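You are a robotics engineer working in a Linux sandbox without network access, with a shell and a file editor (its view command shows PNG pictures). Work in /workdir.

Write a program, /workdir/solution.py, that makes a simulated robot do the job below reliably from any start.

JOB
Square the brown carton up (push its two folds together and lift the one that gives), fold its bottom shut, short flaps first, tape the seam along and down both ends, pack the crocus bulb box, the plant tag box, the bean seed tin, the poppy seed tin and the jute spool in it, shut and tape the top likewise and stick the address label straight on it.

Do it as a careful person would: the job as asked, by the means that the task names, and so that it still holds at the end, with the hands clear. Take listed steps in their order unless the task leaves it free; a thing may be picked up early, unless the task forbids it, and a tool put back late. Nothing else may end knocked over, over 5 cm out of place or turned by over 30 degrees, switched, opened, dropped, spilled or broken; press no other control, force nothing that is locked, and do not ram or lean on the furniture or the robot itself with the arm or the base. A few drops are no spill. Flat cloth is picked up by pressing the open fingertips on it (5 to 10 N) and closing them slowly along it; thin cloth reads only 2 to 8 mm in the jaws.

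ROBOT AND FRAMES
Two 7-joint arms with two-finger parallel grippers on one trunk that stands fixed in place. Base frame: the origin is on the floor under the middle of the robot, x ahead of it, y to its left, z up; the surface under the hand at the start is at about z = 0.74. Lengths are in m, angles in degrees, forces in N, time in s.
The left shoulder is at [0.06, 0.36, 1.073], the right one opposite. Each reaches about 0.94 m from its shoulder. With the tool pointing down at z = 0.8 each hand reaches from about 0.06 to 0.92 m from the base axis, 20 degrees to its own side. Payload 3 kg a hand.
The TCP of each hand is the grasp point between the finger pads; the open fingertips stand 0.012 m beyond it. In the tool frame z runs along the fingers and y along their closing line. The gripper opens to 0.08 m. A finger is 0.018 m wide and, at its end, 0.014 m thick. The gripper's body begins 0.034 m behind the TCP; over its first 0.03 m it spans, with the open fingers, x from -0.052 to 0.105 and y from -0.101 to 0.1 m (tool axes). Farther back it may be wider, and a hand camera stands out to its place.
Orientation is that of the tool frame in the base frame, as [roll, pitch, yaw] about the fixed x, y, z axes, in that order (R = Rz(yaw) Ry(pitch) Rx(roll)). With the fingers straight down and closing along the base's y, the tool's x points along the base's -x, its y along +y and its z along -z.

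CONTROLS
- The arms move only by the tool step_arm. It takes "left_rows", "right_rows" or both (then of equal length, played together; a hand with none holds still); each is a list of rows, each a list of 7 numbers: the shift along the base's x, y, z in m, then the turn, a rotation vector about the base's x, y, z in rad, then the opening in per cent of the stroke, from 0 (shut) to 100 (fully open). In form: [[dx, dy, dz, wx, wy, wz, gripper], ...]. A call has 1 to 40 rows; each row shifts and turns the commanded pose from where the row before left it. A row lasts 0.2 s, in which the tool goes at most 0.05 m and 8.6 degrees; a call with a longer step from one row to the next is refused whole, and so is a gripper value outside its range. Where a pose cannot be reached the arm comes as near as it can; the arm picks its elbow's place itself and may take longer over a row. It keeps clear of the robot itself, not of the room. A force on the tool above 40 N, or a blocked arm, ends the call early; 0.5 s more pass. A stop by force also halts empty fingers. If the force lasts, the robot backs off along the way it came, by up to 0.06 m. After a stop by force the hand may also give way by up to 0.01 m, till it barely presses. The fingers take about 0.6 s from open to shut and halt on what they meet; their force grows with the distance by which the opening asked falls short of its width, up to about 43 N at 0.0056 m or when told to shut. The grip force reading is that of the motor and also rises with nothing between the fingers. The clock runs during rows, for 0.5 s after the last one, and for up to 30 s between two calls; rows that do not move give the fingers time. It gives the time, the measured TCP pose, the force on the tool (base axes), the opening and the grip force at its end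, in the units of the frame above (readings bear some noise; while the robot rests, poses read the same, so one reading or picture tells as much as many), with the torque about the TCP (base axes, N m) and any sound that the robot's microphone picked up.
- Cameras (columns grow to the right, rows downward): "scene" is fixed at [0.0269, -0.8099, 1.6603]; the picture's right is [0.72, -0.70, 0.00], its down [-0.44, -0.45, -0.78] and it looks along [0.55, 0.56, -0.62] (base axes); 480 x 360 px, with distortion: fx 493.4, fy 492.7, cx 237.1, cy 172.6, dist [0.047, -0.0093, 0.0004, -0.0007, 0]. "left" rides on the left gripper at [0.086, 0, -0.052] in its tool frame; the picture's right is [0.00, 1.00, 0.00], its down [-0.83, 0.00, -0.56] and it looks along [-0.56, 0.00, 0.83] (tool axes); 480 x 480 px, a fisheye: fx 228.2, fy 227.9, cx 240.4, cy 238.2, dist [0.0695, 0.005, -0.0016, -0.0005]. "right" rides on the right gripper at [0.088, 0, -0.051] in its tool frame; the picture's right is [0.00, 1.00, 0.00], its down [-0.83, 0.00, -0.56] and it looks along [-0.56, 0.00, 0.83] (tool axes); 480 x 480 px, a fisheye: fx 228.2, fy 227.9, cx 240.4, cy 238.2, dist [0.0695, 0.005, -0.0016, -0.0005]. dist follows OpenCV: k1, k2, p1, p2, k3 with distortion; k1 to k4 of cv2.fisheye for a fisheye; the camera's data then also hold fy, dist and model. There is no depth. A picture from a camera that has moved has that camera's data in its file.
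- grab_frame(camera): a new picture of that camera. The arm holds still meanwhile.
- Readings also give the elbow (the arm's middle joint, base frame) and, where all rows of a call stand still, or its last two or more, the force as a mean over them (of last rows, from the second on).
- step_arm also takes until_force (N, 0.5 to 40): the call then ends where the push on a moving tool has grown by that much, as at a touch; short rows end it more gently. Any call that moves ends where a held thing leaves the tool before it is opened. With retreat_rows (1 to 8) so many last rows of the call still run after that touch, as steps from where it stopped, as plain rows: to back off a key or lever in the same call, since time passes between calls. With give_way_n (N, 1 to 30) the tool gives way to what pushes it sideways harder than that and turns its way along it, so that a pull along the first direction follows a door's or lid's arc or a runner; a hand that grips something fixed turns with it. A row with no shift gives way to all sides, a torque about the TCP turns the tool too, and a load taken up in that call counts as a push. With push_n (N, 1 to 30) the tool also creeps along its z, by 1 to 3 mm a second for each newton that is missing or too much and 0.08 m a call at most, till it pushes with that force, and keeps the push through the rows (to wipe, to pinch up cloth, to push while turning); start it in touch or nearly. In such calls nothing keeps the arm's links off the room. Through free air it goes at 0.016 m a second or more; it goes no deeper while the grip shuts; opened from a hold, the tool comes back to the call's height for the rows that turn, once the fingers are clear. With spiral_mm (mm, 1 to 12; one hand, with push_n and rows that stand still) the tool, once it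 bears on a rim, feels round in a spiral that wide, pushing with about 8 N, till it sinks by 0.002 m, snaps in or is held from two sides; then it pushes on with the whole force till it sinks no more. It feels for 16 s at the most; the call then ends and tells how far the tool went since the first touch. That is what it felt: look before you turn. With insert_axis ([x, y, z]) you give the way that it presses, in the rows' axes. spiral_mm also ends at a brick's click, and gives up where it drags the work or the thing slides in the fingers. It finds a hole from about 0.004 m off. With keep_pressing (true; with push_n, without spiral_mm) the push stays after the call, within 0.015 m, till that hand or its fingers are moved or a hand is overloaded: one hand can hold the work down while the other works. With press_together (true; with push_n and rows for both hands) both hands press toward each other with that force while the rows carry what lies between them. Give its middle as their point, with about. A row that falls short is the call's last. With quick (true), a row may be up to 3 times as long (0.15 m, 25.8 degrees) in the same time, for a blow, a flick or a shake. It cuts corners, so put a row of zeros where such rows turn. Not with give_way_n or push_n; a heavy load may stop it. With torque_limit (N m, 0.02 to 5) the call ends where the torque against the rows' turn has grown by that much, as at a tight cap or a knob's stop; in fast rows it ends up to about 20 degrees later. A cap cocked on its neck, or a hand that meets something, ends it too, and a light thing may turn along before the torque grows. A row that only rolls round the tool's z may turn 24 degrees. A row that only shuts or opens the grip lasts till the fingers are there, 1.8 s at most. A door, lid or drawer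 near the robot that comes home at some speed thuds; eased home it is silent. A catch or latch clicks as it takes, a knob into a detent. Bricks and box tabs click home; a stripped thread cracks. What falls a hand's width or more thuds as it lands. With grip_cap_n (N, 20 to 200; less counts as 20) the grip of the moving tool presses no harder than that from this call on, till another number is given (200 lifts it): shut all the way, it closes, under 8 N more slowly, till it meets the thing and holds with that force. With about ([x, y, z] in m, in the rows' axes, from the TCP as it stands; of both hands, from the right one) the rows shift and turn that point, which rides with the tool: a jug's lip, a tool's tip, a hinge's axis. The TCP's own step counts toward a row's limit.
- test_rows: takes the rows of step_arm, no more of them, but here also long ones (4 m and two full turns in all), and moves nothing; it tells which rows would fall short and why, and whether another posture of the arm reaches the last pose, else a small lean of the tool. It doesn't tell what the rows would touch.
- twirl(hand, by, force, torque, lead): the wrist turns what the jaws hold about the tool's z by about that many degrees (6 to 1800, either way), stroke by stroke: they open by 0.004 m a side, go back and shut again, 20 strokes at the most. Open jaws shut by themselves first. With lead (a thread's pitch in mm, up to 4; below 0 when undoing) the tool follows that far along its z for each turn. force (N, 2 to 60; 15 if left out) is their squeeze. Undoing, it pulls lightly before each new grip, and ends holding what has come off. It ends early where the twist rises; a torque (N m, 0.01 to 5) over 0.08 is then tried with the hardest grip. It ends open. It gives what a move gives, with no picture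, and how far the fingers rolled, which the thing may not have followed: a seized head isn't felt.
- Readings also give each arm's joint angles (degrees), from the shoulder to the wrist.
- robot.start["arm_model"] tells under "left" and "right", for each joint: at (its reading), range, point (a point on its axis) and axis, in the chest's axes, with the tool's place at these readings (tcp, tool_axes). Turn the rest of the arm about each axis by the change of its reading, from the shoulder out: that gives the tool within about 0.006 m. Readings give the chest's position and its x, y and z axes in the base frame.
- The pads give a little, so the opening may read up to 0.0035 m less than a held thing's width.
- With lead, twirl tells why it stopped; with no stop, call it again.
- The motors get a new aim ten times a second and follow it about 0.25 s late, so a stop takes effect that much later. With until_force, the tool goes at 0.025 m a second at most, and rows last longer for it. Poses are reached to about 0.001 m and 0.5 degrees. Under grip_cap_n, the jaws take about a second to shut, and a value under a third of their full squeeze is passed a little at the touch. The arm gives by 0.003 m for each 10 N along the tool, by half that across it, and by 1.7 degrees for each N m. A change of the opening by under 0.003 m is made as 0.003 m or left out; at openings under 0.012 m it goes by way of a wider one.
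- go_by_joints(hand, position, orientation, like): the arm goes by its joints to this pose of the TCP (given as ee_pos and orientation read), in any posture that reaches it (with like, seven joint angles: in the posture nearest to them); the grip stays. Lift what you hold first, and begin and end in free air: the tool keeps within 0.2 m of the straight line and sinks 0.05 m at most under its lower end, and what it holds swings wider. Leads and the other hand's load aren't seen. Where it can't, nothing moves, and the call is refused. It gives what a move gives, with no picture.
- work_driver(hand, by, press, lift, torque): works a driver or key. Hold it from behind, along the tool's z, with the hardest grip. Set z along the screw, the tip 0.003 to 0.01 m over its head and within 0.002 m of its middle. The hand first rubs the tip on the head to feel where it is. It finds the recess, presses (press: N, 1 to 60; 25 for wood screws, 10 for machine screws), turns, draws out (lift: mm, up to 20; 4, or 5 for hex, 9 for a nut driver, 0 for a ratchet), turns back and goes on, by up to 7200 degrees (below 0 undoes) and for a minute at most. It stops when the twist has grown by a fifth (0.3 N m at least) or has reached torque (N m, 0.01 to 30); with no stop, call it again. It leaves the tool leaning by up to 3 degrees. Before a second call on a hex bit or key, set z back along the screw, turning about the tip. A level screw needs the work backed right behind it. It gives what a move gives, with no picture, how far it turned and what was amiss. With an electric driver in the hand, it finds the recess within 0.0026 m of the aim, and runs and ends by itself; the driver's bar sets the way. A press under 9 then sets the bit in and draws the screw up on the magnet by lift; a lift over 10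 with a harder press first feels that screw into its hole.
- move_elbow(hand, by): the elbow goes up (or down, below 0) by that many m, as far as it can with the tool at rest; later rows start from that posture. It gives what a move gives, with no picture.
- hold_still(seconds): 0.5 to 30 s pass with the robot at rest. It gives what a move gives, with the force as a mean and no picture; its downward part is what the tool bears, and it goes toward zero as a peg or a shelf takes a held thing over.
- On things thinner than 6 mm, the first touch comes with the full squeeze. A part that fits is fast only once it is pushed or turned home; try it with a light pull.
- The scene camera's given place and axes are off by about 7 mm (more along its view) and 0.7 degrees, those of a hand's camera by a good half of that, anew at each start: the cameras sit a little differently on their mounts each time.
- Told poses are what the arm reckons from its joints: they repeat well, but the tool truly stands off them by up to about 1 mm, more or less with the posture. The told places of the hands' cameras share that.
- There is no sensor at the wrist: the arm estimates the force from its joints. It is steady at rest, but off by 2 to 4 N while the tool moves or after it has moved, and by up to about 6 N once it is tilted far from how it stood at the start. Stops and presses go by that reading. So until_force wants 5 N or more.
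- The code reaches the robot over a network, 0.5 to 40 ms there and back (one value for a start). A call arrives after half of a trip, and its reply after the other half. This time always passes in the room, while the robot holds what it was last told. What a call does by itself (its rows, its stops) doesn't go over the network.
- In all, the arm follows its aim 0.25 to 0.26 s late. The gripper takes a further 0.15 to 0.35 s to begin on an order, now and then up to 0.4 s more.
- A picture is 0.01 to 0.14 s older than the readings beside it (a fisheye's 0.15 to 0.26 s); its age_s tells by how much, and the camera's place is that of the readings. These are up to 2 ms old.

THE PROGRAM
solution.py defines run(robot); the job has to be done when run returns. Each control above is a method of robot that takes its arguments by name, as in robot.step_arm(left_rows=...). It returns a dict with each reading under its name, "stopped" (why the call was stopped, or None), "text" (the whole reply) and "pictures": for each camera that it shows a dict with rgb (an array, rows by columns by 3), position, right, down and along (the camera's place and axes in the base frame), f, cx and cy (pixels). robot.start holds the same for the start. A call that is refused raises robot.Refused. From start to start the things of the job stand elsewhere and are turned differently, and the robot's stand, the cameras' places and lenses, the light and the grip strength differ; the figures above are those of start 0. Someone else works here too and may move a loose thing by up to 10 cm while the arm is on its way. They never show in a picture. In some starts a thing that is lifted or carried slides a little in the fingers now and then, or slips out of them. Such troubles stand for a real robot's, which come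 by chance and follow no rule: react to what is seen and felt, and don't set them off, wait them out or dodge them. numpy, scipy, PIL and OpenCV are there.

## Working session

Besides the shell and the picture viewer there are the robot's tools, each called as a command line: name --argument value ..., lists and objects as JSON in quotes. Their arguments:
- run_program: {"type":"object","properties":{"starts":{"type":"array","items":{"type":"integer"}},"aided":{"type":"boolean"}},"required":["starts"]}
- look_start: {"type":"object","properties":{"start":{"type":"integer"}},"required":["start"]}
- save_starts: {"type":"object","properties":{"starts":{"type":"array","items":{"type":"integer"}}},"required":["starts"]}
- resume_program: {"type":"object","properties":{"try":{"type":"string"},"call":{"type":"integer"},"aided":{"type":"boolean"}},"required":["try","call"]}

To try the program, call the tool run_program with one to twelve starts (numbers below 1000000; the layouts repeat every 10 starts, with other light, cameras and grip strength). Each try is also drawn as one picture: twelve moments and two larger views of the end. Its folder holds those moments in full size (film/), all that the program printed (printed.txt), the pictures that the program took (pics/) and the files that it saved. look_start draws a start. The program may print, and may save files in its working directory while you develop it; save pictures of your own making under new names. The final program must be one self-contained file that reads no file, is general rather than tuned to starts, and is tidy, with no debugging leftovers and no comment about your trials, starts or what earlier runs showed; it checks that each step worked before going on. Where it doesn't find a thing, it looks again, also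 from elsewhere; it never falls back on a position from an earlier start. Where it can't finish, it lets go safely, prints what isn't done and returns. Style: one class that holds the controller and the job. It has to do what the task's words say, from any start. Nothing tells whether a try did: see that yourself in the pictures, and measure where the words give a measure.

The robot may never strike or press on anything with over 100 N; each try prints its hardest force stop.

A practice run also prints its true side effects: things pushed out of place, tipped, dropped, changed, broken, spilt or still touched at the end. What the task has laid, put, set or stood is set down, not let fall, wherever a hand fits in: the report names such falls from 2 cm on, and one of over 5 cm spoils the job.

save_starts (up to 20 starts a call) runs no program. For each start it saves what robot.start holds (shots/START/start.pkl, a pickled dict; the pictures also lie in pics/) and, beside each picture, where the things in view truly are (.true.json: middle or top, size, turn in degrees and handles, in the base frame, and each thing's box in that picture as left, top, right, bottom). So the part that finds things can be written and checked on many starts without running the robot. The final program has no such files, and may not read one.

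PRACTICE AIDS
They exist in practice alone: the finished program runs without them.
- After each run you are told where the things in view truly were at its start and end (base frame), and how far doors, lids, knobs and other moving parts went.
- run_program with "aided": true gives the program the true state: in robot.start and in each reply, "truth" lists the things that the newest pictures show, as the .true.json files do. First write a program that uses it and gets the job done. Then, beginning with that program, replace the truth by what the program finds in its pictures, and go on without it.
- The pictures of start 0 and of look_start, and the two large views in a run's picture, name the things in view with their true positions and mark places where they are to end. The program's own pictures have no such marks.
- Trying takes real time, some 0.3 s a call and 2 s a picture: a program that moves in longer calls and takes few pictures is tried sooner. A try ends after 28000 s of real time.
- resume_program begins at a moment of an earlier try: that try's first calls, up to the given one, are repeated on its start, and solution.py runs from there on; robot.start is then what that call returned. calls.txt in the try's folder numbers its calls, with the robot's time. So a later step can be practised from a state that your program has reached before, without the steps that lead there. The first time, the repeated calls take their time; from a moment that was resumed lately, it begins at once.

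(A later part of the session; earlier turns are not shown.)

```bash
cd /workdir; cat src/b_vision.py
```

```text
# What the cameras see. A view is a hand camera's place, turn, lens and colours, the colours being
# scaled so that the table is white. A frame is a view redrawn as by a pinhole aimed at one thing.

# Hue, its leeway, and the least chroma.
HUES = {"card": (52, 21, 0.15), "jute spool": (52, 21, 0.16), "crocus bulb box": (-72, 35, 0.2),
        "plant tag box": (85, 14, 0.22), "bean seed tin": (155, 25, 0.22),
        "poppy seed tin": (-5, 25, 0.22), "roll": (52, 24, 0.37), "green": (155, 25, 0.22)}
GRAIN = 0.0015                                  # about what a pixel covers on the table


def ramp(value, low, high):
    return np.clip((value - low) / (high - low), 0, 1)


def likeness(colours, kind):
    """How much each of these colours is like that kind of thing, from 0 to 1."""
    red, green, blue = np.moveaxis(np.log(colours + 0.035), -1, 0)
    if kind == "gun":
        return np.maximum(likeness(colours, "roll"), likeness(colours, "green"))
    if kind == "black":
        return ramp(green, -0.9, -1.4) * ramp(red - blue, 0.15, 0.05)
    if kind == "white":
        return ramp(green, -0.7, -0.3) * ramp(red - blue, 0.3, 0.15)
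    if kind == "tape":
        return ramp(red - blue, 0.55, 0.65)
    if kind == "floor":
        return ramp(red - blue, -0.06, -0.14)
    hue, leeway, chroma = HUES[kind]
    off = abs(wrap(np.degrees(np.arctan2(green - blue, red - green)) - hue))
    return ramp(off / leeway, 1.3, 0.7) * ramp(np.hypot(red - green, green - blue) / chroma, 0.7, 1.3)


def view_of(hand, picture):
    turn = Rotation.from_matrix(np.column_stack([picture[key] for key in ("right", "down", "along")]))
    colours = cv2.GaussianBlur(np.float32(picture["rgb"]), (0, 0), 0.6)
    return SimpleNamespace(hand=hand, place=np.array(picture["position"]), turn=turn.as_matrix(),
                           focal=(picture["f"], picture["fy"]), centre=(picture["cx"], picture["cy"]),
                           dist=picture["dist"], colours=colours)


def balanced(view):
    """The view with its colours scaled so that the bare table is white."""
    points = patch(np.array([0.78, -0.12, TABLE]), AHEAD * 0.42, ACROSS * 1.2, 0.006)
    colours, seen = colours_at(view, points)
    colours, points = colours[seen], points[seen]
    weights = np.linalg.norm(points - view.place, axis=1) ** -3 * np.where(points[:, 0] < 0.88, 1, 0.001)
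    picks = colours[np.searchsorted(np.cumsum(weights), np.linspace(0, 0.999, 999) * weights.sum())]
    for share in (94, 50):
        white = np.median(picks[picks[:, 2] >= np.percentile(picks[:, 2], share)], 0)
        picks = picks[np.ptp(np.log((picks + 1) / white), axis=1) < 0.22]
    return altered(view, colours=view.colours / white)


def mounted(view, mount):
    """The view with its camera shifted and turned a little in its own axes."""
    return altered(view, place=view.place + view.turn @ mount[:3],
                   turn=view.turn @ Rotation.from_rotvec(mount[3:]).as_matrix())


def colours_at(view, points):
    """The colours at a grid of points, and where they are seen, clear of the hand's own fingers."""
    local = (points - view.place) @ view.turn
    radius = np.hypot(local[..., 0], local[..., 1]) + 1e-9
    angle = np.arctan2(radius, local[..., 2])
    bent = angle * np.polyval([*view.dist[::-1], 1], angle ** 2) / radius
    across, down = (local[..., axis] * bent * view.focal[axis] for axis in (0, 1))
    seen = ((np.hypot(across, down) < 245) & (np.maximum(abs(across), -down) < 234) & (down < 125)
            & ((down < 40) | (abs(across) < 62)))
    return cv2.remap(view.colours, np.float32(across + view.centre[0]),
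                     np.float32(down + view.centre[1]), cv2.INTER_LINEAR), seen


def share_at(views, points, kind):
    """The mean likeness at a grid of points, over the views that see each."""
    total = count = 0
    for view in views:
        colours, seen = colours_at(view, points)
        total, count = total + likeness(colours, kind) * seen, count + seen
    return total / np.maximum(count, 1)


def patch(middle, first, second, spacing=0.003):
    """A grid of points over the parallelogram with these two sides."""
    a, b = (np.linspace(-0.5, 0.5, int(np.linalg.norm(side) / spacing) + 2) for side in (first, second))
    return middle + a[:, None, None] * first + b[None, :, None] * second


def framed(view, parts, slack, kind, hidden=()):
    """The frame of these parts with some room round them, blind to the hidden parts."""
    corners = np.vstack(parts)
    toward = (corners.min(0) + corners.max(0)) / 2 - view.place
    turn = pointing(toward, view.turn[:, 0])
    local = (corners - view.place) @ turn
    spread = abs(local[:, :2] / np.maximum(local[:, 2:], 0.02)).max() + slack / np.linalg.norm(toward)
    focal = min(240, 750 * np.linalg.norm(toward))
    half = int(focal * min(spread, 1.5)) + 12
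    rays = patch(turn[:, 2] * focal, 2 * half * turn[:, 1], 2 * half * turn[:, 0], 1.0001)
    colours, seen = colours_at(view, view.place + rays)
    like = np.float32(likeness(colours, kind))
    like = np.maximum(like, binary_erosion(binary_fill_holes(like > 0.5), iterations=2))
    shaded = ramp(colours[..., 2], 0.2, 0.12) * (kind != "black")
    if kind != "black":
        colours = colours - 0.9 * colours.mean(2, keepdims=True)        # shadows don't move such edges
    frame = SimpleNamespace(view=view, turn=turn, focal=focal, half=half, step=half // 70 + 1,
                            colours=colours, like=like)
    hidden = [part for part in hidden if min((part - view.place) @ turn[:, 2]) > 0.02]
    frame.seen = seen & (silhouette(frame, hidden) == 0) if hidden else seen
    frame.votes = (np.maximum(2 * like - 1, shaded - 1) * frame.seen)[::frame.step, ::frame.step]
    return frame


def pixels(frame, points):
    local = (points - frame.view.place) @ frame.turn
    return frame.focal * local[:, :2] / np.maximum(local[:, 2:], 0.02) + frame.half


def silhouette(frame, parts, step=1):
    mask = np.zeros(frame.like[::step, ::step].shape, np.uint8)
    spots = np.int32(np.round(pixels(frame, np.vstack(parts)) * 16 / step))
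    for part in np.split(spots, np.cumsum([len(part) for part in parts])[:-1]):
        cv2.fillConvexPoly(mask, cv2.convexHull(part), 1, shift=4)
    return mask


def overlap(frames, parts):
    """Pixels of the right colour that the parts cover, less those of the wrong one."""
    return sum(frame.step ** 2 * frame.votes[silhouette(frame, parts, frame.step) > 0].sum()
               for frame in frames)


def outline(frame, parts):
    """Spots along the silhouette, their outward normals, and the two corners that each is between."""
    corners, mask = pixels(frame, np.vstack(parts)), binary_fill_holes(silhouette(frame, parts))
    starts = np.cumsum([0] + [len(part) for part in parts])
    hulls = [first + cv2.convexHull(np.float32(corners[first:last]), returnPoints=False).ravel()
             for first, last in zip(starts, starts[1:])]
    ends = np.vstack([np.column_stack([hull, np.roll(hull, -1)]) for hull in hulls])
    lengths = np.linalg.norm(corners[ends[:, 1]] - corners[ends[:, 0]], axis=1)
    counts = np.int32(np.minimum(lengths, 999) / 3 + 0.6)
    shares = np.concatenate([(np.arange(count) + 0.5) / max(count, 1) for count in counts])[:, None]
    ends = np.repeat(ends, counts, 0)
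    ways = corners[ends[:, 1]] - corners[ends[:, 0]]
    spots = corners[ends[:, 0]] + shares * ways
    normals = ways[:, ::-1] * (1, -1) / np.linalg.norm(ways, axis=1, keepdims=True)
    beyond = np.int32(np.round(spots + 1.6 * normals))
    keep = np.all((beyond > 0) & (beyond < len(mask)), 1)
    keep[keep] = ~mask[beyond[keep, 1], beyond[keep, 0]]
    return spots[keep], normals[keep], ends[keep]


def edges_near(frame, parts, reach):
    """Where the thing's colour ends near the parts' outline: rays in the camera's axes, the corners
    that each should pass between, and the number of spots that were in sight."""
    spots, normals, ends = outline(frame, parts)
    offsets = np.arange(-reach - 4, reach + 5)
    lines = np.float32(spots[:, None] + offsets[:, None] * normals[:, None])
    if not len(lines):
        return np.zeros((0, 3)), ends, 0
    like, colours, seen = (cv2.remap(np.float32(image), lines, None, cv2.INTER_LINEAR)
                           for image in (frame.like, frame.colours, frame.seen))
    falls = cv2.filter2D(like, -1, np.array([[1, 1, 1, 0, -1, -1, -1]]) / 3)[:, 4:-4]
    best = np.argmax(falls - 0.2 * abs(offsets[4:-4]) / reach, 1)
    rows = np.arange(len(best))[:, None]
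    around = colours[rows, best[:, None] + np.arange(9)]
    inner, outer = around[:, :2].mean(1, keepdims=True), around[:, -2:].mean(1, keepdims=True)
    inside = np.sum((around - outer) * (inner - outer), 2) / (np.sum((inner - outer) ** 2, 2) + 1e-6)
    spots = spots + normals * (best - reach - 2.5 + np.clip(inside[:, 2:-2], 0, 1).sum(1))[:, None]
    in_sight = seen.min(1) > 0.99
    found = in_sight & (falls.max(1) > 0.4)
    rays = np.column_stack([spots - frame.half, np.full(len(spots), frame.focal)])[found]
    rays *= frame.focal / np.linalg.norm(rays, axis=1, keepdims=True)
    return rays @ frame.turn.T @ frame.view.turn, ends[found], in_sight.sum()


def misses(view, corners, rays, ends):
    """By how many pixels the rays pass the edges between those corners."""
    local = (corners - view.place) @ view.turn
    normals = np.cross(local[ends[:, 0]], local[ends[:, 1]])
    return np.sum(normals * rays, 1) / np.linalg.norm(normals, axis=1)


def nudged(thing, by):
    """The thing with its figures changed by so many degrees, or grains along its own axes."""
    thing = moved(thing, by.get("x", 0) * GRAIN, by.get("y", 0) * GRAIN)
    return altered(thing, **{key: getattr(thing, key) + by[key] for key in by if key not in ("x", "y")})


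def figures(thing):
    """The figures of a thing that its outline tells."""
    keys, stance = ["x", "y", "yaw"], getattr(thing, "stance", None)
    if stance == UPRIGHT:
        return keys + ["shear"] + [name for name in FLAPS if getattr(thing, name) < 75]
    return keys + ["shear"] if stance == LYING and thing.shear > 10 else keys


def rough_fit(frames, model, guess, strides, keys):
    """Steps these figures of a thing till its model covers the most of its colour."""
    def merit(thing):
        return overlap(frames, model(thing)) - sum(
            8 * abs(getattr(thing, key) - getattr(guess, key)) for key in keys if key in FLAPS)

    best, most = guess, merit(guess)
    for stride in strides:
        for _ in range(8):
            before = best
            for key, sign in itertools.product(keys, (1, -1)):
                trial = nudged(best, {key: sign * stride})
                if (value := merit(trial)) > most:
                    best, most = trial, value
            if best is before:
                break
    return altered(best, cover=most)


def fine_fit(frames, model, thing):
    """Lays the model's outline on the edges seen. Its match is the share that lies on one."""
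    keys = figures(thing)
    for reach in (8, 4, 3):
        edges = [edges_near(frame, model(thing), reach) for frame in frames]

        def errors(by):
            corners = np.vstack(model(nudged(thing, dict(zip(keys, by)))))
            return np.concatenate([misses(frame.view, corners, rays, ends)
                                   for frame, (rays, ends, _) in zip(frames, edges)] + [0.3 * by])

        fit = least_squares(errors, np.zeros(len(keys)), loss="cauchy", f_scale=reach / 4,
                            diff_step=1e-3, max_nfev=8)
        thing = nudged(thing, dict(zip(keys, fit.x)))
    hits = np.sum(abs(fit.fun[:-len(keys)]) < 1.5)
    return altered(thing, match=hits / max(20, sum(count for _, _, count in edges)))


def fitted(views, kind, model, guesses, slack, hidden=()):
    """The best fit of a model to the views, starting from the likeliest of these guesses."""
    frames = [framed(view, [part for guess in guesses for part in model(guess)], slack, kind, hidden)
              for view in views]
    strides = [stride for stride in (24, 12, 6, 3) if stride * GRAIN <= slack]
    guesses = sorted(guesses, key=lambda guess: -overlap(frames, model(guess)))[:5]
    rough = []
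    for keys in {("x", "y", "yaw"), tuple(figures(guesses[0]))}:
        rough += sorted((rough_fit(frames, model, guess, strides, keys) for guess in guesses),
                        key=lambda thing: -thing.cover)[:3]
    return best_of(fine_fit(frames, model, thing) for thing in rough)


def best_of(things, least=-1.0):
    """The thing that matches best, or None if none matches that well."""
    return max((thing for thing in things if thing.match > least),
               key=lambda thing: thing.match, default=None)


def blobs(views, kind, height, size, but=()):
    """Places on the table where that colour shows at that height, away from the parts named."""
    points = patch(np.array([0.75, -0.14, TABLE + height]), AHEAD * 0.5, ACROSS * 1.2, 0.004)
    score = cv2.blur(share_at(views, points, kind), (round(size / 0.004),) * 2)
    for part in but:
        hull = cv2.convexHull(np.int32((part[:, 1::-1] - points[0, 0, 1::-1]) / 0.004))
        cv2.fillConvexPoly(score, hull, 0)
    while score.max() > 0.25:
        place = points[np.unravel_index(score.argmax(), score.shape)]
        yield SimpleNamespace(x=place[0], y=place[1], yaw=0.0)
        score[np.linalg.norm(points - place, axis=2) < size + 0.025] = 0


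def find_blank(views):
    """The flat carton, which is by far the largest patch of its colour."""
    shape = dict(shear=2.0, stance=LYING, taped=False, **UNFOLDED)
    fits = [fitted(views, "card", carton_parts, [altered(spot, yaw=yaw, **shape)], 0.06)
            for spot in itertools.islice(blobs(views, "card", 0.005, 0.22), 1)
            for yaw in (-90.0, -120.0, -60.0)]
    return max((fit for fit in fits if fit.match > 0.2), key=lambda fit: fit.cover, default=None)


def carton_variants(carton):
    """The shapes that a step may leave the carton in if it doesn't go as planned."""
    if carton.stance == LYING:
        changes = [dict(shear=shear) for shear in (2.0, 25.0, 56.0)] + [dict(stance=UPRIGHT, shear=56.0)]
    elif carton.stance == ON_END:
        changes = [dict(stance=UPRIGHT)]
    else:
        changes = [dict(left=long, right=long, near=short, far=short)
                   for long in (-70.0, -35.0, 0.0, 50.0) for short in (0.0, 88.0) if long <= short]
        changes.append(SHUT)
        if carton.left > 80 or carton.taped and carton.near < 20:
            changes.append(dict(UNFOLDED, stance=ON_END, taped=True))
    return [carton] + [altered(carton, **change) for change in changes]


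def find_carton(views, guess, doubted=False):
    found = [fitted(views, "card", carton_parts, [guess], 0.03)]
    if doubted or found[0].match < 0.65:
        shifts = list(itertools.product(np.arange(-0.12, 0.13, 0.04), repeat=2))
        for variant in carton_variants(guess):
            guesses = [altered(moved(variant, *shift), yaw=variant.yaw + turn)
                       for shift in shifts for turn in (-25, 0, 25)]
            other = fitted(views, "card", carton_parts, guesses, 0.03)
            found.append(altered(other, match=other.match - 0.05))
    return best_of(found, 0.52)


def find_good(views, name, carton, gun, last=None):
    """A good on the table, whichever way up it is: where it was last seen, or else anywhere."""
    long, wide, high = GOODS[name]
    hidden = carton_parts(carton) + grown(gun_parts(gun))
    same_colour = {"jute spool": hidden, "bean seed tin": hidden[-3:]}.get(name, ())
    postures = [(GOODS[name], None if name.endswith("box") else 2)]
    if name.endswith("box"):
        postures += [((long, high, wide), None), ((wide, high, long), None)]
    elif name.endswith("tin"):
        postures += [((high, long, wide), 0)]

    def unblocked(spot):
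        hits, top = relief(carton_parts(carton) + gun_parts(gun), 0.004), axes(spot)[0] + UP * high
        return [view for view in views if not hits(np.linspace(view.place, top, 120))]

    def fits(spot, views):
        middle = patch(axes(spot)[0] + UP * high / 2, AHEAD * 0.02, ACROSS * 0.02)
        clear = [view for view in views if share_at([view], middle, name).mean() > 0.45]
        for size, axis in postures if clear else ():
            guesses = [SimpleNamespace(x=spot.x, y=spot.y, yaw=yaw, name=name, size=size, axis=axis)
                       for yaw in np.arange(0.0, 1 if axis == 2 else 180, 30)]
            good = fitted(clear, name, good_parts, guesses, 0.02, same_colour)
            yield altered(good, match=good.match - 0.1 * (size != GOODS[name]))

    anywhere = (good for spot in blobs(views, name, 0.7 * high, 0.025, hidden)
                for good in fits(spot, unblocked(spot)))
    return last and best_of(fits(last, views), 0.55) or best_of(anywhere, 0.55)


def find_packed(views, name, carton):
    """A good that shows inside the open carton, with the spot that it is nearest to. The spool has
    the card's own colour, and shows by its dark hole."""
    foot, along, left = axes(carton)
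    points = patch(foot + UP * 0.045, along * (LONG + 0.03), left * (WIDE + 0.03), 0.002)
    ring = np.uint8(abs(np.hypot(*np.mgrid[-8:9, -8:9]) - 7) < 0.5)
    score = 0
    for view in views:
        share = cv2.blur(share_at([view], points, name), (13, 13))
        if name == "jute spool":
            light = np.log(colours_at(view, points)[0][..., 0] + 0.02)
            share *= 4 * (cv2.erode(light, ring) - cv2.blur(light, (3, 3)))
        score = np.maximum(score, share[17:-17, 17:-17])
    if score.max() < 0.5:
        return None
    offset = points[17:-17, 17:-17][np.unravel_index(score.argmax(), score.shape)] - foot
    spots = {"near": -along * 0.7, "far": along * 0.7, "left": left, "right": -left}
    return SimpleNamespace(name=name, size=GOODS[name], axis=None if name.endswith("box") else 2,
                           spot=max(spots, key=lambda spot: spots[spot] @ offset))


def gun_colours(gun):
    """The parts of the gun that are green or orange."""
    return gun_parts(gun)[:2]


def green_bars(views):
    """Places and headings at which something like the gun's handle shows, the likeliest first."""
    points = patch(np.array([0.72, -0.36, TABLE + 0.035]), AHEAD * 0.6, ACROSS * 0.9, 0.004)
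    green, grid = np.float32(share_at(views, points, "green")), np.mgrid[-17:18, -17:18] * 0.004
    scores = []
    for yaw in range(0, 180, 6):
        along, across = abs(np.tensordot(about(UP, -yaw)[:2, :2], grid, 1))
        bar = (along < 0.06) * np.select([across < 0.011, across < 0.033], [1, -0.5])
        scores.append(cv2.filter2D(green, -1, bar / np.sum(bar > 0)))
    score, yaws = np.max(scores, 0), np.argmax(scores, 0) * 6.0
    while score.max() > 0.2:
        best = np.unravel_index(score.argmax(), score.shape)
        yield SimpleNamespace(x=points[best][0], y=points[best][1], yaw=yaws[best])
        score[np.linalg.norm(points - points[best], axis=2) < 0.08] = 0


def find_gun(views, last=None):
    """The gun, where it was last seen or else anywhere. When it lies the wrong way up, a steel
    plate covers most of its roll."""
    def fits(guesses):
        for gun in (fitted(views, "gun", gun_colours, [guess], 0.02) for guess in guesses):
            _, along, left = axes(gun)
            handle, roll = (part.mean(0) + UP * 0.012 for part in gun_colours(gun))
            patches = ((patch(handle, along * 0.1, left * 0.01), "green"),
                       (patch(roll, along * 0.08, left * 0.08), "gun"))
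            handle, roll = (max(share_at([view], points, kind).mean() for view in views)
                            for points, kind in patches)
            if handle > 0.6 and (0.12 < roll < 0.55 if gun.flipped else roll > 0.4):
                yield gun

    anywhere = (moved(altered(bar, yaw=bar.yaw - half, flipped=flipped), 0.056)
                for bar in itertools.islice(green_bars(views), 3)
                for half in (0, 180) for flipped in (False, True))
    return last and best_of(fits([last]), 0.6) or best_of(fits(anywhere), 0.42)


def find_feeder(views, last=None):
    def body(label):
        return feeder_parts(label)[:1]

    if last and (found := best_of([fitted(views, "black", body, [last], 0.0)], 0.6)):
        return found
    return best_of((fitted(views, "black", body,
                           [moved(altered(spot, yaw=yaw), -0.03) for yaw in (-30.0, 0.0, 30.0)], 0.03)
                    for spot in blobs(views, "black", 0.04, 0.11)), 0.5)


def find_label(views, last):
    """The label, if it still lies on its feeder."""
    label = find_feeder(views, last)
    if label:
        foot, along, left = axes(label)
        middle = foot + along * 0.02 + UP * LABEL_HEIGHT
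        if share_at(views, patch(middle, along * 0.06, left * 0.06), "white").mean() > 0.4:
            return label
    return None


def label_on_carton(views, carton):
    """The label's angle to the seam, or None unless all of it shows on the carton's top."""
    _, along, left = axes(carton)
    top = patch(carton_top(carton), left * (WIDE - 0.01), along * (LONG - 0.01), 0.001)
    for some in [views] + [[view] for view in views]:
        white = np.uint8(share_at(some, top, "white") > 0.5)
        white = cv2.morphologyEx(white, cv2.MORPH_OPEN, np.ones((3, 3)))
        if white.sum() > 2000:
            _, sides, angle = cv2.minAreaRect(cv2.findNonZero(white))
            if np.allclose(sorted(sides), (LABEL_WIDE * 1000, LABEL_LONG * 1000), atol=10):
                return wrap(angle + 90 * (sides[0] < sides[1]), 180)
    return None


def tape_shares(view, carton, way):
    """How much of the seam's one half, and of the wall at that end, is under tape."""
    _, along, left = axes(carton)
    top, out = carton_top(carton), along * way
    return [share_at([view], patch(middle, side, left * 0.014), "tape").mean()
            for middle, side in ((top + out * 0.057, along * 0.09),
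                                 (top + out * END - UP * 0.025, UP * 0.03))]


def gun_in_hand(view, place, turn):
    """How the held gun's handle lies in the hand, from how wide it looks along its length: by how
    many degrees its nose droops about the closing line, and how deep it lies in the fingers."""
    angles = np.arange(90, 37, -0.25)[:, None]
    ways = UP * sind(angles) - AHEAD * cosd(angles)
    rays = ways[:, None] + ACROSS * np.arange(-250, 251)[:, None] / 250
    colours = colours_at(view, view.place + rays @ turn.T)[0] + 0.004
    green = cv2.blur(np.log(colours[..., 1] / colours[..., 0]), (3, 3))
    handle = np.uint8(green[:200] > np.median(green[170:, 240:260]) / 2)
    widths = np.array([np.ptp(np.flatnonzero(row)) + 1 if row.any() else 1
                       for row in cv2.morphologyEx(handle, cv2.MORPH_OPEN, np.ones((25, 9)))])
    edge = (view.place - place) @ turn + ways[:200] * HANDLE_WIDE * 250 / widths[:, None]
    slope, depth = siegelslopes(edge[:, 2], edge[:, 0])
    return np.array([-np.degrees(np.arctan(slope)), depth])


def find_table_edge(views):
    floor = share_at(views, patch(np.array([0.55, -0.14, TABLE]), AHEAD * 0.3, ACROSS, 0.004), "floor")
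    return 0.4 + 0.3 * float(np.median(floor.mean(0)))


def calibration(views, blank):
    """How each camera sits off its told place, from the flat carton's outline in several views."""
    by = np.zeros(15)

    def state(by):
        mounts = dict(zip(SIDE, by[3:].reshape(2, 6) * np.repeat([0.004, 0.007], 3)))
        x, y, yaw = (blank.x, blank.y, blank.yaw) + by[:3] * (0.01, 0.01, 1)
        return mounts, altered(blank, x=x, y=y, yaw=yaw)

    for reach in (12, 6, 3):
        mounts, parts = state(by)[0], carton_parts(state(by)[1])
        edges = [edges_near(framed(mounted(view, mounts[view.hand]), parts, 0.02, "card"), parts, reach)
                 for view in views]

        def errors(by):
            mounts, corners = state(by)[0], np.vstack(carton_parts(state(by)[1]))
            missed = [misses(mounted(view, mounts[view.hand]), corners, rays, ends)
                      for view, (rays, ends, _) in zip(views, edges)]
            return np.concatenate([*map(np.arcsinh, missed), 5 * by[3:]])

        by = least_squares(errors, by, max_nfev=12).x
    return state(by)
```

```bash
cd /workdir; cat src/c_motion.py src/d_see.py
```

```text
class Packer:
    """Drives both arms through the job."""

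    def __init__(self, robot):
        self.robot = robot
        self.reply = robot.start
        self.aim = {hand: (*self.measured(hand), 100) for hand in SIDE}
        self.mounts = {hand: np.zeros(6) for hand in SIDE}
        self.table_edge = self.place = self.carton = self.gun = self.gun_home = self.label = None
        self.seams, self.label_angle, self.label_pressed = 0, None, False
        self.loads = {}                             # for a hand that holds a thing, where to put it back
        self.goods = {}
        self.spots = {"near": [], "far": [], "left": [], "right": []}

    # ---------------------------------------------------------------- moving

    def measured(self, hand):
        turn = Rotation.from_euler("xyz", self.reply[hand + "_orientation"], degrees=True)
        return np.array(self.reply[hand + "_ee_pos"]), turn.as_matrix()

    def width(self, hand):
        return self.reply[hand + "_grip_width"]

    def force(self, hand):
        return np.array(self.reply[hand + "_contact_force"])

    def heard(self, sound):
        """How often the microphone picked up that sound during the last call."""
        return sum(line.count(sound) for line in self.reply["text"].splitlines()
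                   if line.startswith("heard"))

    def here(self, *hands):
        return {hand: self.aim[hand] for hand in hands}

    def move(self, *stops, speed=0.04, turning=7.0, **options):
        """Goes straight from stop to stop, at so many metres and degrees a row. Tells whether a
        touch that was asked for ended it early, and raises RuntimeError if anything else did."""
        aim, rows, places = dict(self.aim), [], []
        hands = sorted({hand for stop in stops for hand in stop})
        for index, stop in enumerate(stops):
            goal = {**aim, **stop}
            ways = {hand: np.r_[goal[hand][0] - aim[hand][0],
                                Rotation.from_matrix(goal[hand][1] @ aim[hand][1].T).as_rotvec()]
                    for hand in hands}
            count = max(max(np.linalg.norm(way[:3]) / speed,
                            np.degrees(np.linalg.norm(way[3:])) / turning) for way in ways.values())
            count = max(1, int(np.ceil(count - 1e-6)))
            rows += [{hand: [*map(float, ways[hand] / count), float(goal[hand][2])]
                      for hand in hands}] * count
            places += [index] * count
            aim = goal
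        for first in range(0, len(rows), 40):
            batch = rows[first:first + 40]
            self.reply = self.robot.step_arm(
                **{hand + "_rows": [row[hand] for row in batch] for hand in hands}, **options)
            stopped = self.reply["stopped"]
            if stopped or "out of reach" in self.reply["text"]:
                for hand in hands:
                    self.aim[hand] = (*self.measured(hand), batch[0][hand][6])
                if stopped and "until_force" in options:
                    return True
                short = re.search(r"row (\d+):.*?short by ([\d.]+) m and ([\d.]+)", self.reply["text"])
                if stopped or not short or float(short[2]) > 0.012 or float(short[3]) > 6:
                    raise RuntimeError(f"a move ended early ({stopped or 'out of reach'})")
                rest = stops[places[first + int(short[1]) - 1] + 1:]
                return bool(rest) and self.move(*rest, speed=speed, turning=turning, **options)
        self.aim = aim
        return False

    def grip(self, opening, *hands, **options):
        self.move(shifted(self.here(*hands), opening=opening), **options)

    def approach(self, stop):
        """Goes slowly to a stop that has to be reached without touching anything."""
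        if self.move(stop, speed=0.005, until_force=14):
            raise RuntimeError("a hand met something on its way")

    def take(self, what, narrowest, widest, *hands, force=200):
        """Shuts the fingers, and makes sure that a thing of the right width is between them."""
        self.grip(0, *hands, grip_cap_n=force)
        if not all(narrowest < self.width(hand) < widest for hand in hands):
            raise RuntimeError(f"the {what} is not in the fingers")

    def wait(self, seconds):
        self.reply = self.robot.hold_still(seconds=seconds)

    def unwind(self, hand):
        """Brings an arm whose elbow has swung far out back to its plain posture."""
        joints = self.reply[hand + "_joint angles"]
        if abs(joints[2]) < 50 and abs(joints[4]) < 80:
            return
        self.travel(self.raised(self.here(hand), 0.35))
        place = self.parked(hand)[hand][0] + UP * 0.05
        self.reply = self.robot.go_by_joints(hand=hand, position=place.tolist(),
                                             orientation=[180, 0, 180], like=PLAIN_POSTURE[hand])
        self.aim[hand] = (place, DOWN, self.aim[hand][2])

    def travel(self, *stops, speed=0.045):
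        """Moves through free air, turning each wrist the way round that its range allows."""
        path, aim = [], dict(self.aim)
        for stop in stops:
            ends = {hand: [(pose[0], *lean_and_spin(hand, pose[1])) for pose in (aim[hand], goal)]
                    for hand, goal in stop.items()}
            count = max(max(np.linalg.norm(b[0] - a[0]) / speed,
                            (np.degrees(np.linalg.norm(b[1] - a[1])) + abs(b[2] - a[2])) / 8)
                        for a, b in ends.values())
            for share in steps(0, 1, 1 / max(count, 1)):
                path.append({})
                for hand, (a, b) in ends.items():
                    place, lean, spin = (p + share * (q - p) for p, q in zip(a, b))
                    turn = Rotation.from_rotvec(lean).as_matrix() @ about(UP, spin) @ DOWN
                    path[-1][hand] = (place, turn, stop[hand][2])
            aim.update(stop)
        self.move(*path, path[-1], speed=speed, turning=8.3)
        for hand in path[-1]:
            self.correct_aim(hand)

    def correct_aim(self, hand):
        """Draws the noted aim of a free hand toward where it stands, as the two drift apart."""
        (place, turn, opening), (true_place, true_turn) = self.aim[hand], self.measured(hand)
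        share = np.interp(np.linalg.norm(true_place - place), (0.0015, 0.004), (0.35, 1.0))
        error = Rotation.from_matrix(true_turn @ turn.T).as_rotvec()
        self.aim[hand] = (place + share * (true_place - place),
                          Rotation.from_rotvec(share * error).as_matrix() @ turn, opening)

    def raised(self, stop, height):
        """The stop with each hand lifted to at least that height over the table."""
        return {hand: (place + UP * max(0.0, TABLE + height - place[2]), turn, jaw)
                for hand, (place, turn, jaw) in stop.items()}

    def hop(self, stop, height, speed=0.045):
        """Travels to a stop by way of that height over the table."""
        self.travel(self.raised(self.here(*stop), height), self.raised(stop, height), stop,
                    speed=speed)

    def parked(self, hand, *poses):
        """A stop out of the way of the other hand, also when that one goes to these poses."""
        side = SIDE[hand]
        aside = max([0.34 - 0.12 * side] + [0.36 + side * pose[0][1] for pose in poses])
        return {hand: (np.array([0.64, side * aside, TABLE + 0.32]), DOWN, 100)}

    def put_down(self, hand, pose, height=0.24):
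        """Sets what the hand holds down in that pose, lets go, and rises."""
        laying = {hand: (*pose[:2], 0)}
        self.move(shifted(self.here(hand), UP * 0.03), speed=0.012)
        self.hop(shifted(laying, UP * 0.04), height, speed=0.03)
        self.move(laying, speed=0.005, until_force=14)
        self.grip(min(100, (self.width(hand) + 0.012) / STROKE * 100), hand)
        del self.loads[hand]
        self.move(self.raised(self.here(hand), 0.24), speed=0.025)

    def withdraw(self, hand):
        """After a mishap: puts back what the hand holds, or lets go and backs away."""
        if hand in self.loads:
            self.move(self.here(hand), self.here(hand), self.here(hand))
            if self.width(hand) > 0.012:
                self.put_down(hand, self.loads[hand])
            self.loads.pop(hand, None)
        self.grip(max(self.aim[hand][2], 30), hand)
        self.move(drawn_back(self.here(hand), 0.04), speed=0.012)
        self.move(self.raised(self.here(hand), 0.3), speed=0.025)

    # ---------------------------------------------------------------- looking

    def look(self, *hands):
        pictures = {hand: self.robot.grab_frame(camera=hand)["pictures"][hand] for hand in hands}
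        return [balanced(mounted(view_of(hand, pictures[hand]), self.mounts[hand])) for hand in hands]

    @staticmethod
    def overlook(thing, height):
        """Both hands over a thing, with their cameras looking at it from either side."""
        middle = np.clip(axes(thing)[0], (0.6, -0.21, TABLE), (0.66, 0.1, TABLE))
        return {hand: (middle + ACROSS * side * 0.12 + UP * height,
                       pointing(-UP, ACROSS * side), 100) for hand, side in SIDE.items()}

    def look_out(self, places):
        self.hop({hand: (np.array([*place, TABLE + 0.34]), DOWN, 100)
                  for hand, place in zip(SIDE, places)}, 0.3)
        return self.look(*SIDE)

    def seek(self, what, views, find, otherwise=None):
        """Finds a thing in these views, or else looks for it from one place after another."""
        found = map(find, itertools.chain([views], map(self.look_out, LOOKOUTS)))
        if thing := next(filter(None, found), otherwise):
            return thing
        raise RuntimeError(f"the {what} is nowhere to be seen")

    def survey(self):
        """Finds the flat carton, calibrates the cameras on it, and finds all else."""
        self.mounts = {hand: np.zeros(6) for hand in SIDE}
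        views = self.look_out(LOOKOUTS[0])
        blank = self.seek("carton", views, find_blank)
        for height in (0.34, 0.2):
            self.travel(self.overlook(blank, height))
            views += self.look(*SIDE)
        blank = self.seek("carton", views, find_blank)
        self.mounts, blank = calibration(views, blank)
        views = [mounted(view, self.mounts[view.hand]) for view in views]
        self.table_edge = find_table_edge(views)
        self.see_things(views[:4], blank, GOODS)
        self.choose_place()
        self.carton = blank

    def see_things(self, views, carton, names):
        """Finds the gun, the label feeder and these goods, of which some may be in the carton."""
        self.gun = self.seek("tape gun", views, lambda views: find_gun(views, self.gun))
        self.label = self.seek("label feeder", views, find_feeder)
        for name in list(names):
            packed = carton.taped and find_packed(views[:2], name, carton)
            self.goods[name] = self.seek(
                name, views, lambda views: find_good(views, name, carton, self.gun), packed)
            if spot := getattr(self.goods[name], "spot", None):
                self.spots[spot].append(self.goods.pop(name))

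    def see_carton(self, guess, doubted=False):
        """Looks at the carton from over it, and notes how it stands and how its flaps are."""
        self.carton = guess
        top = max(part[:, 2].max() for part in carton_parts(guess)) - TABLE
        top = max(top, 0.26 * doubted)
        self.travel(self.raised(self.here(*SIDE), top + 0.04))
        for hand in SIDE:
            self.unwind(hand)
        self.travel(self.overlook(guess, np.clip(top + 0.13, 0.28, 0.42)))
        views = self.look(*SIDE)
        self.carton = self.seek("carton", views, lambda views: find_carton(views, guess, doubted))
        if self.seams == 2:
            self.label_angle = label_on_carton(views, self.carton)
        return views

    def see_tape(self):
        """Whether tape runs along the seam and down both ends."""
        carton = self.carton
        _, along, left = axes(carton)
        top = carton_top(carton)
        self.hop({LEFT: (top - along * 0.15 + UP * 0.08, pointing(-UP, -along), 100),
                  RIGHT: (top + along * 0.14 - left * 0.03 + UP * 0.09,
                          pointing(-UP, 1.5 * along - left), 100)},
                 top[2] - TABLE + 0.08)
        return all(min(tape_shares(view, carton, -SIDE[view.hand])) > 0.88 for view in self.look(*SIDE))

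    def see_near(self, what, hand, find):
        """Finds a thing that the hand is about to take, in that hand's view."""
        thing = find(self.look(hand))
        if not thing:
            raise RuntimeError(f"the {what} is no longer where it was")
        return thing
```

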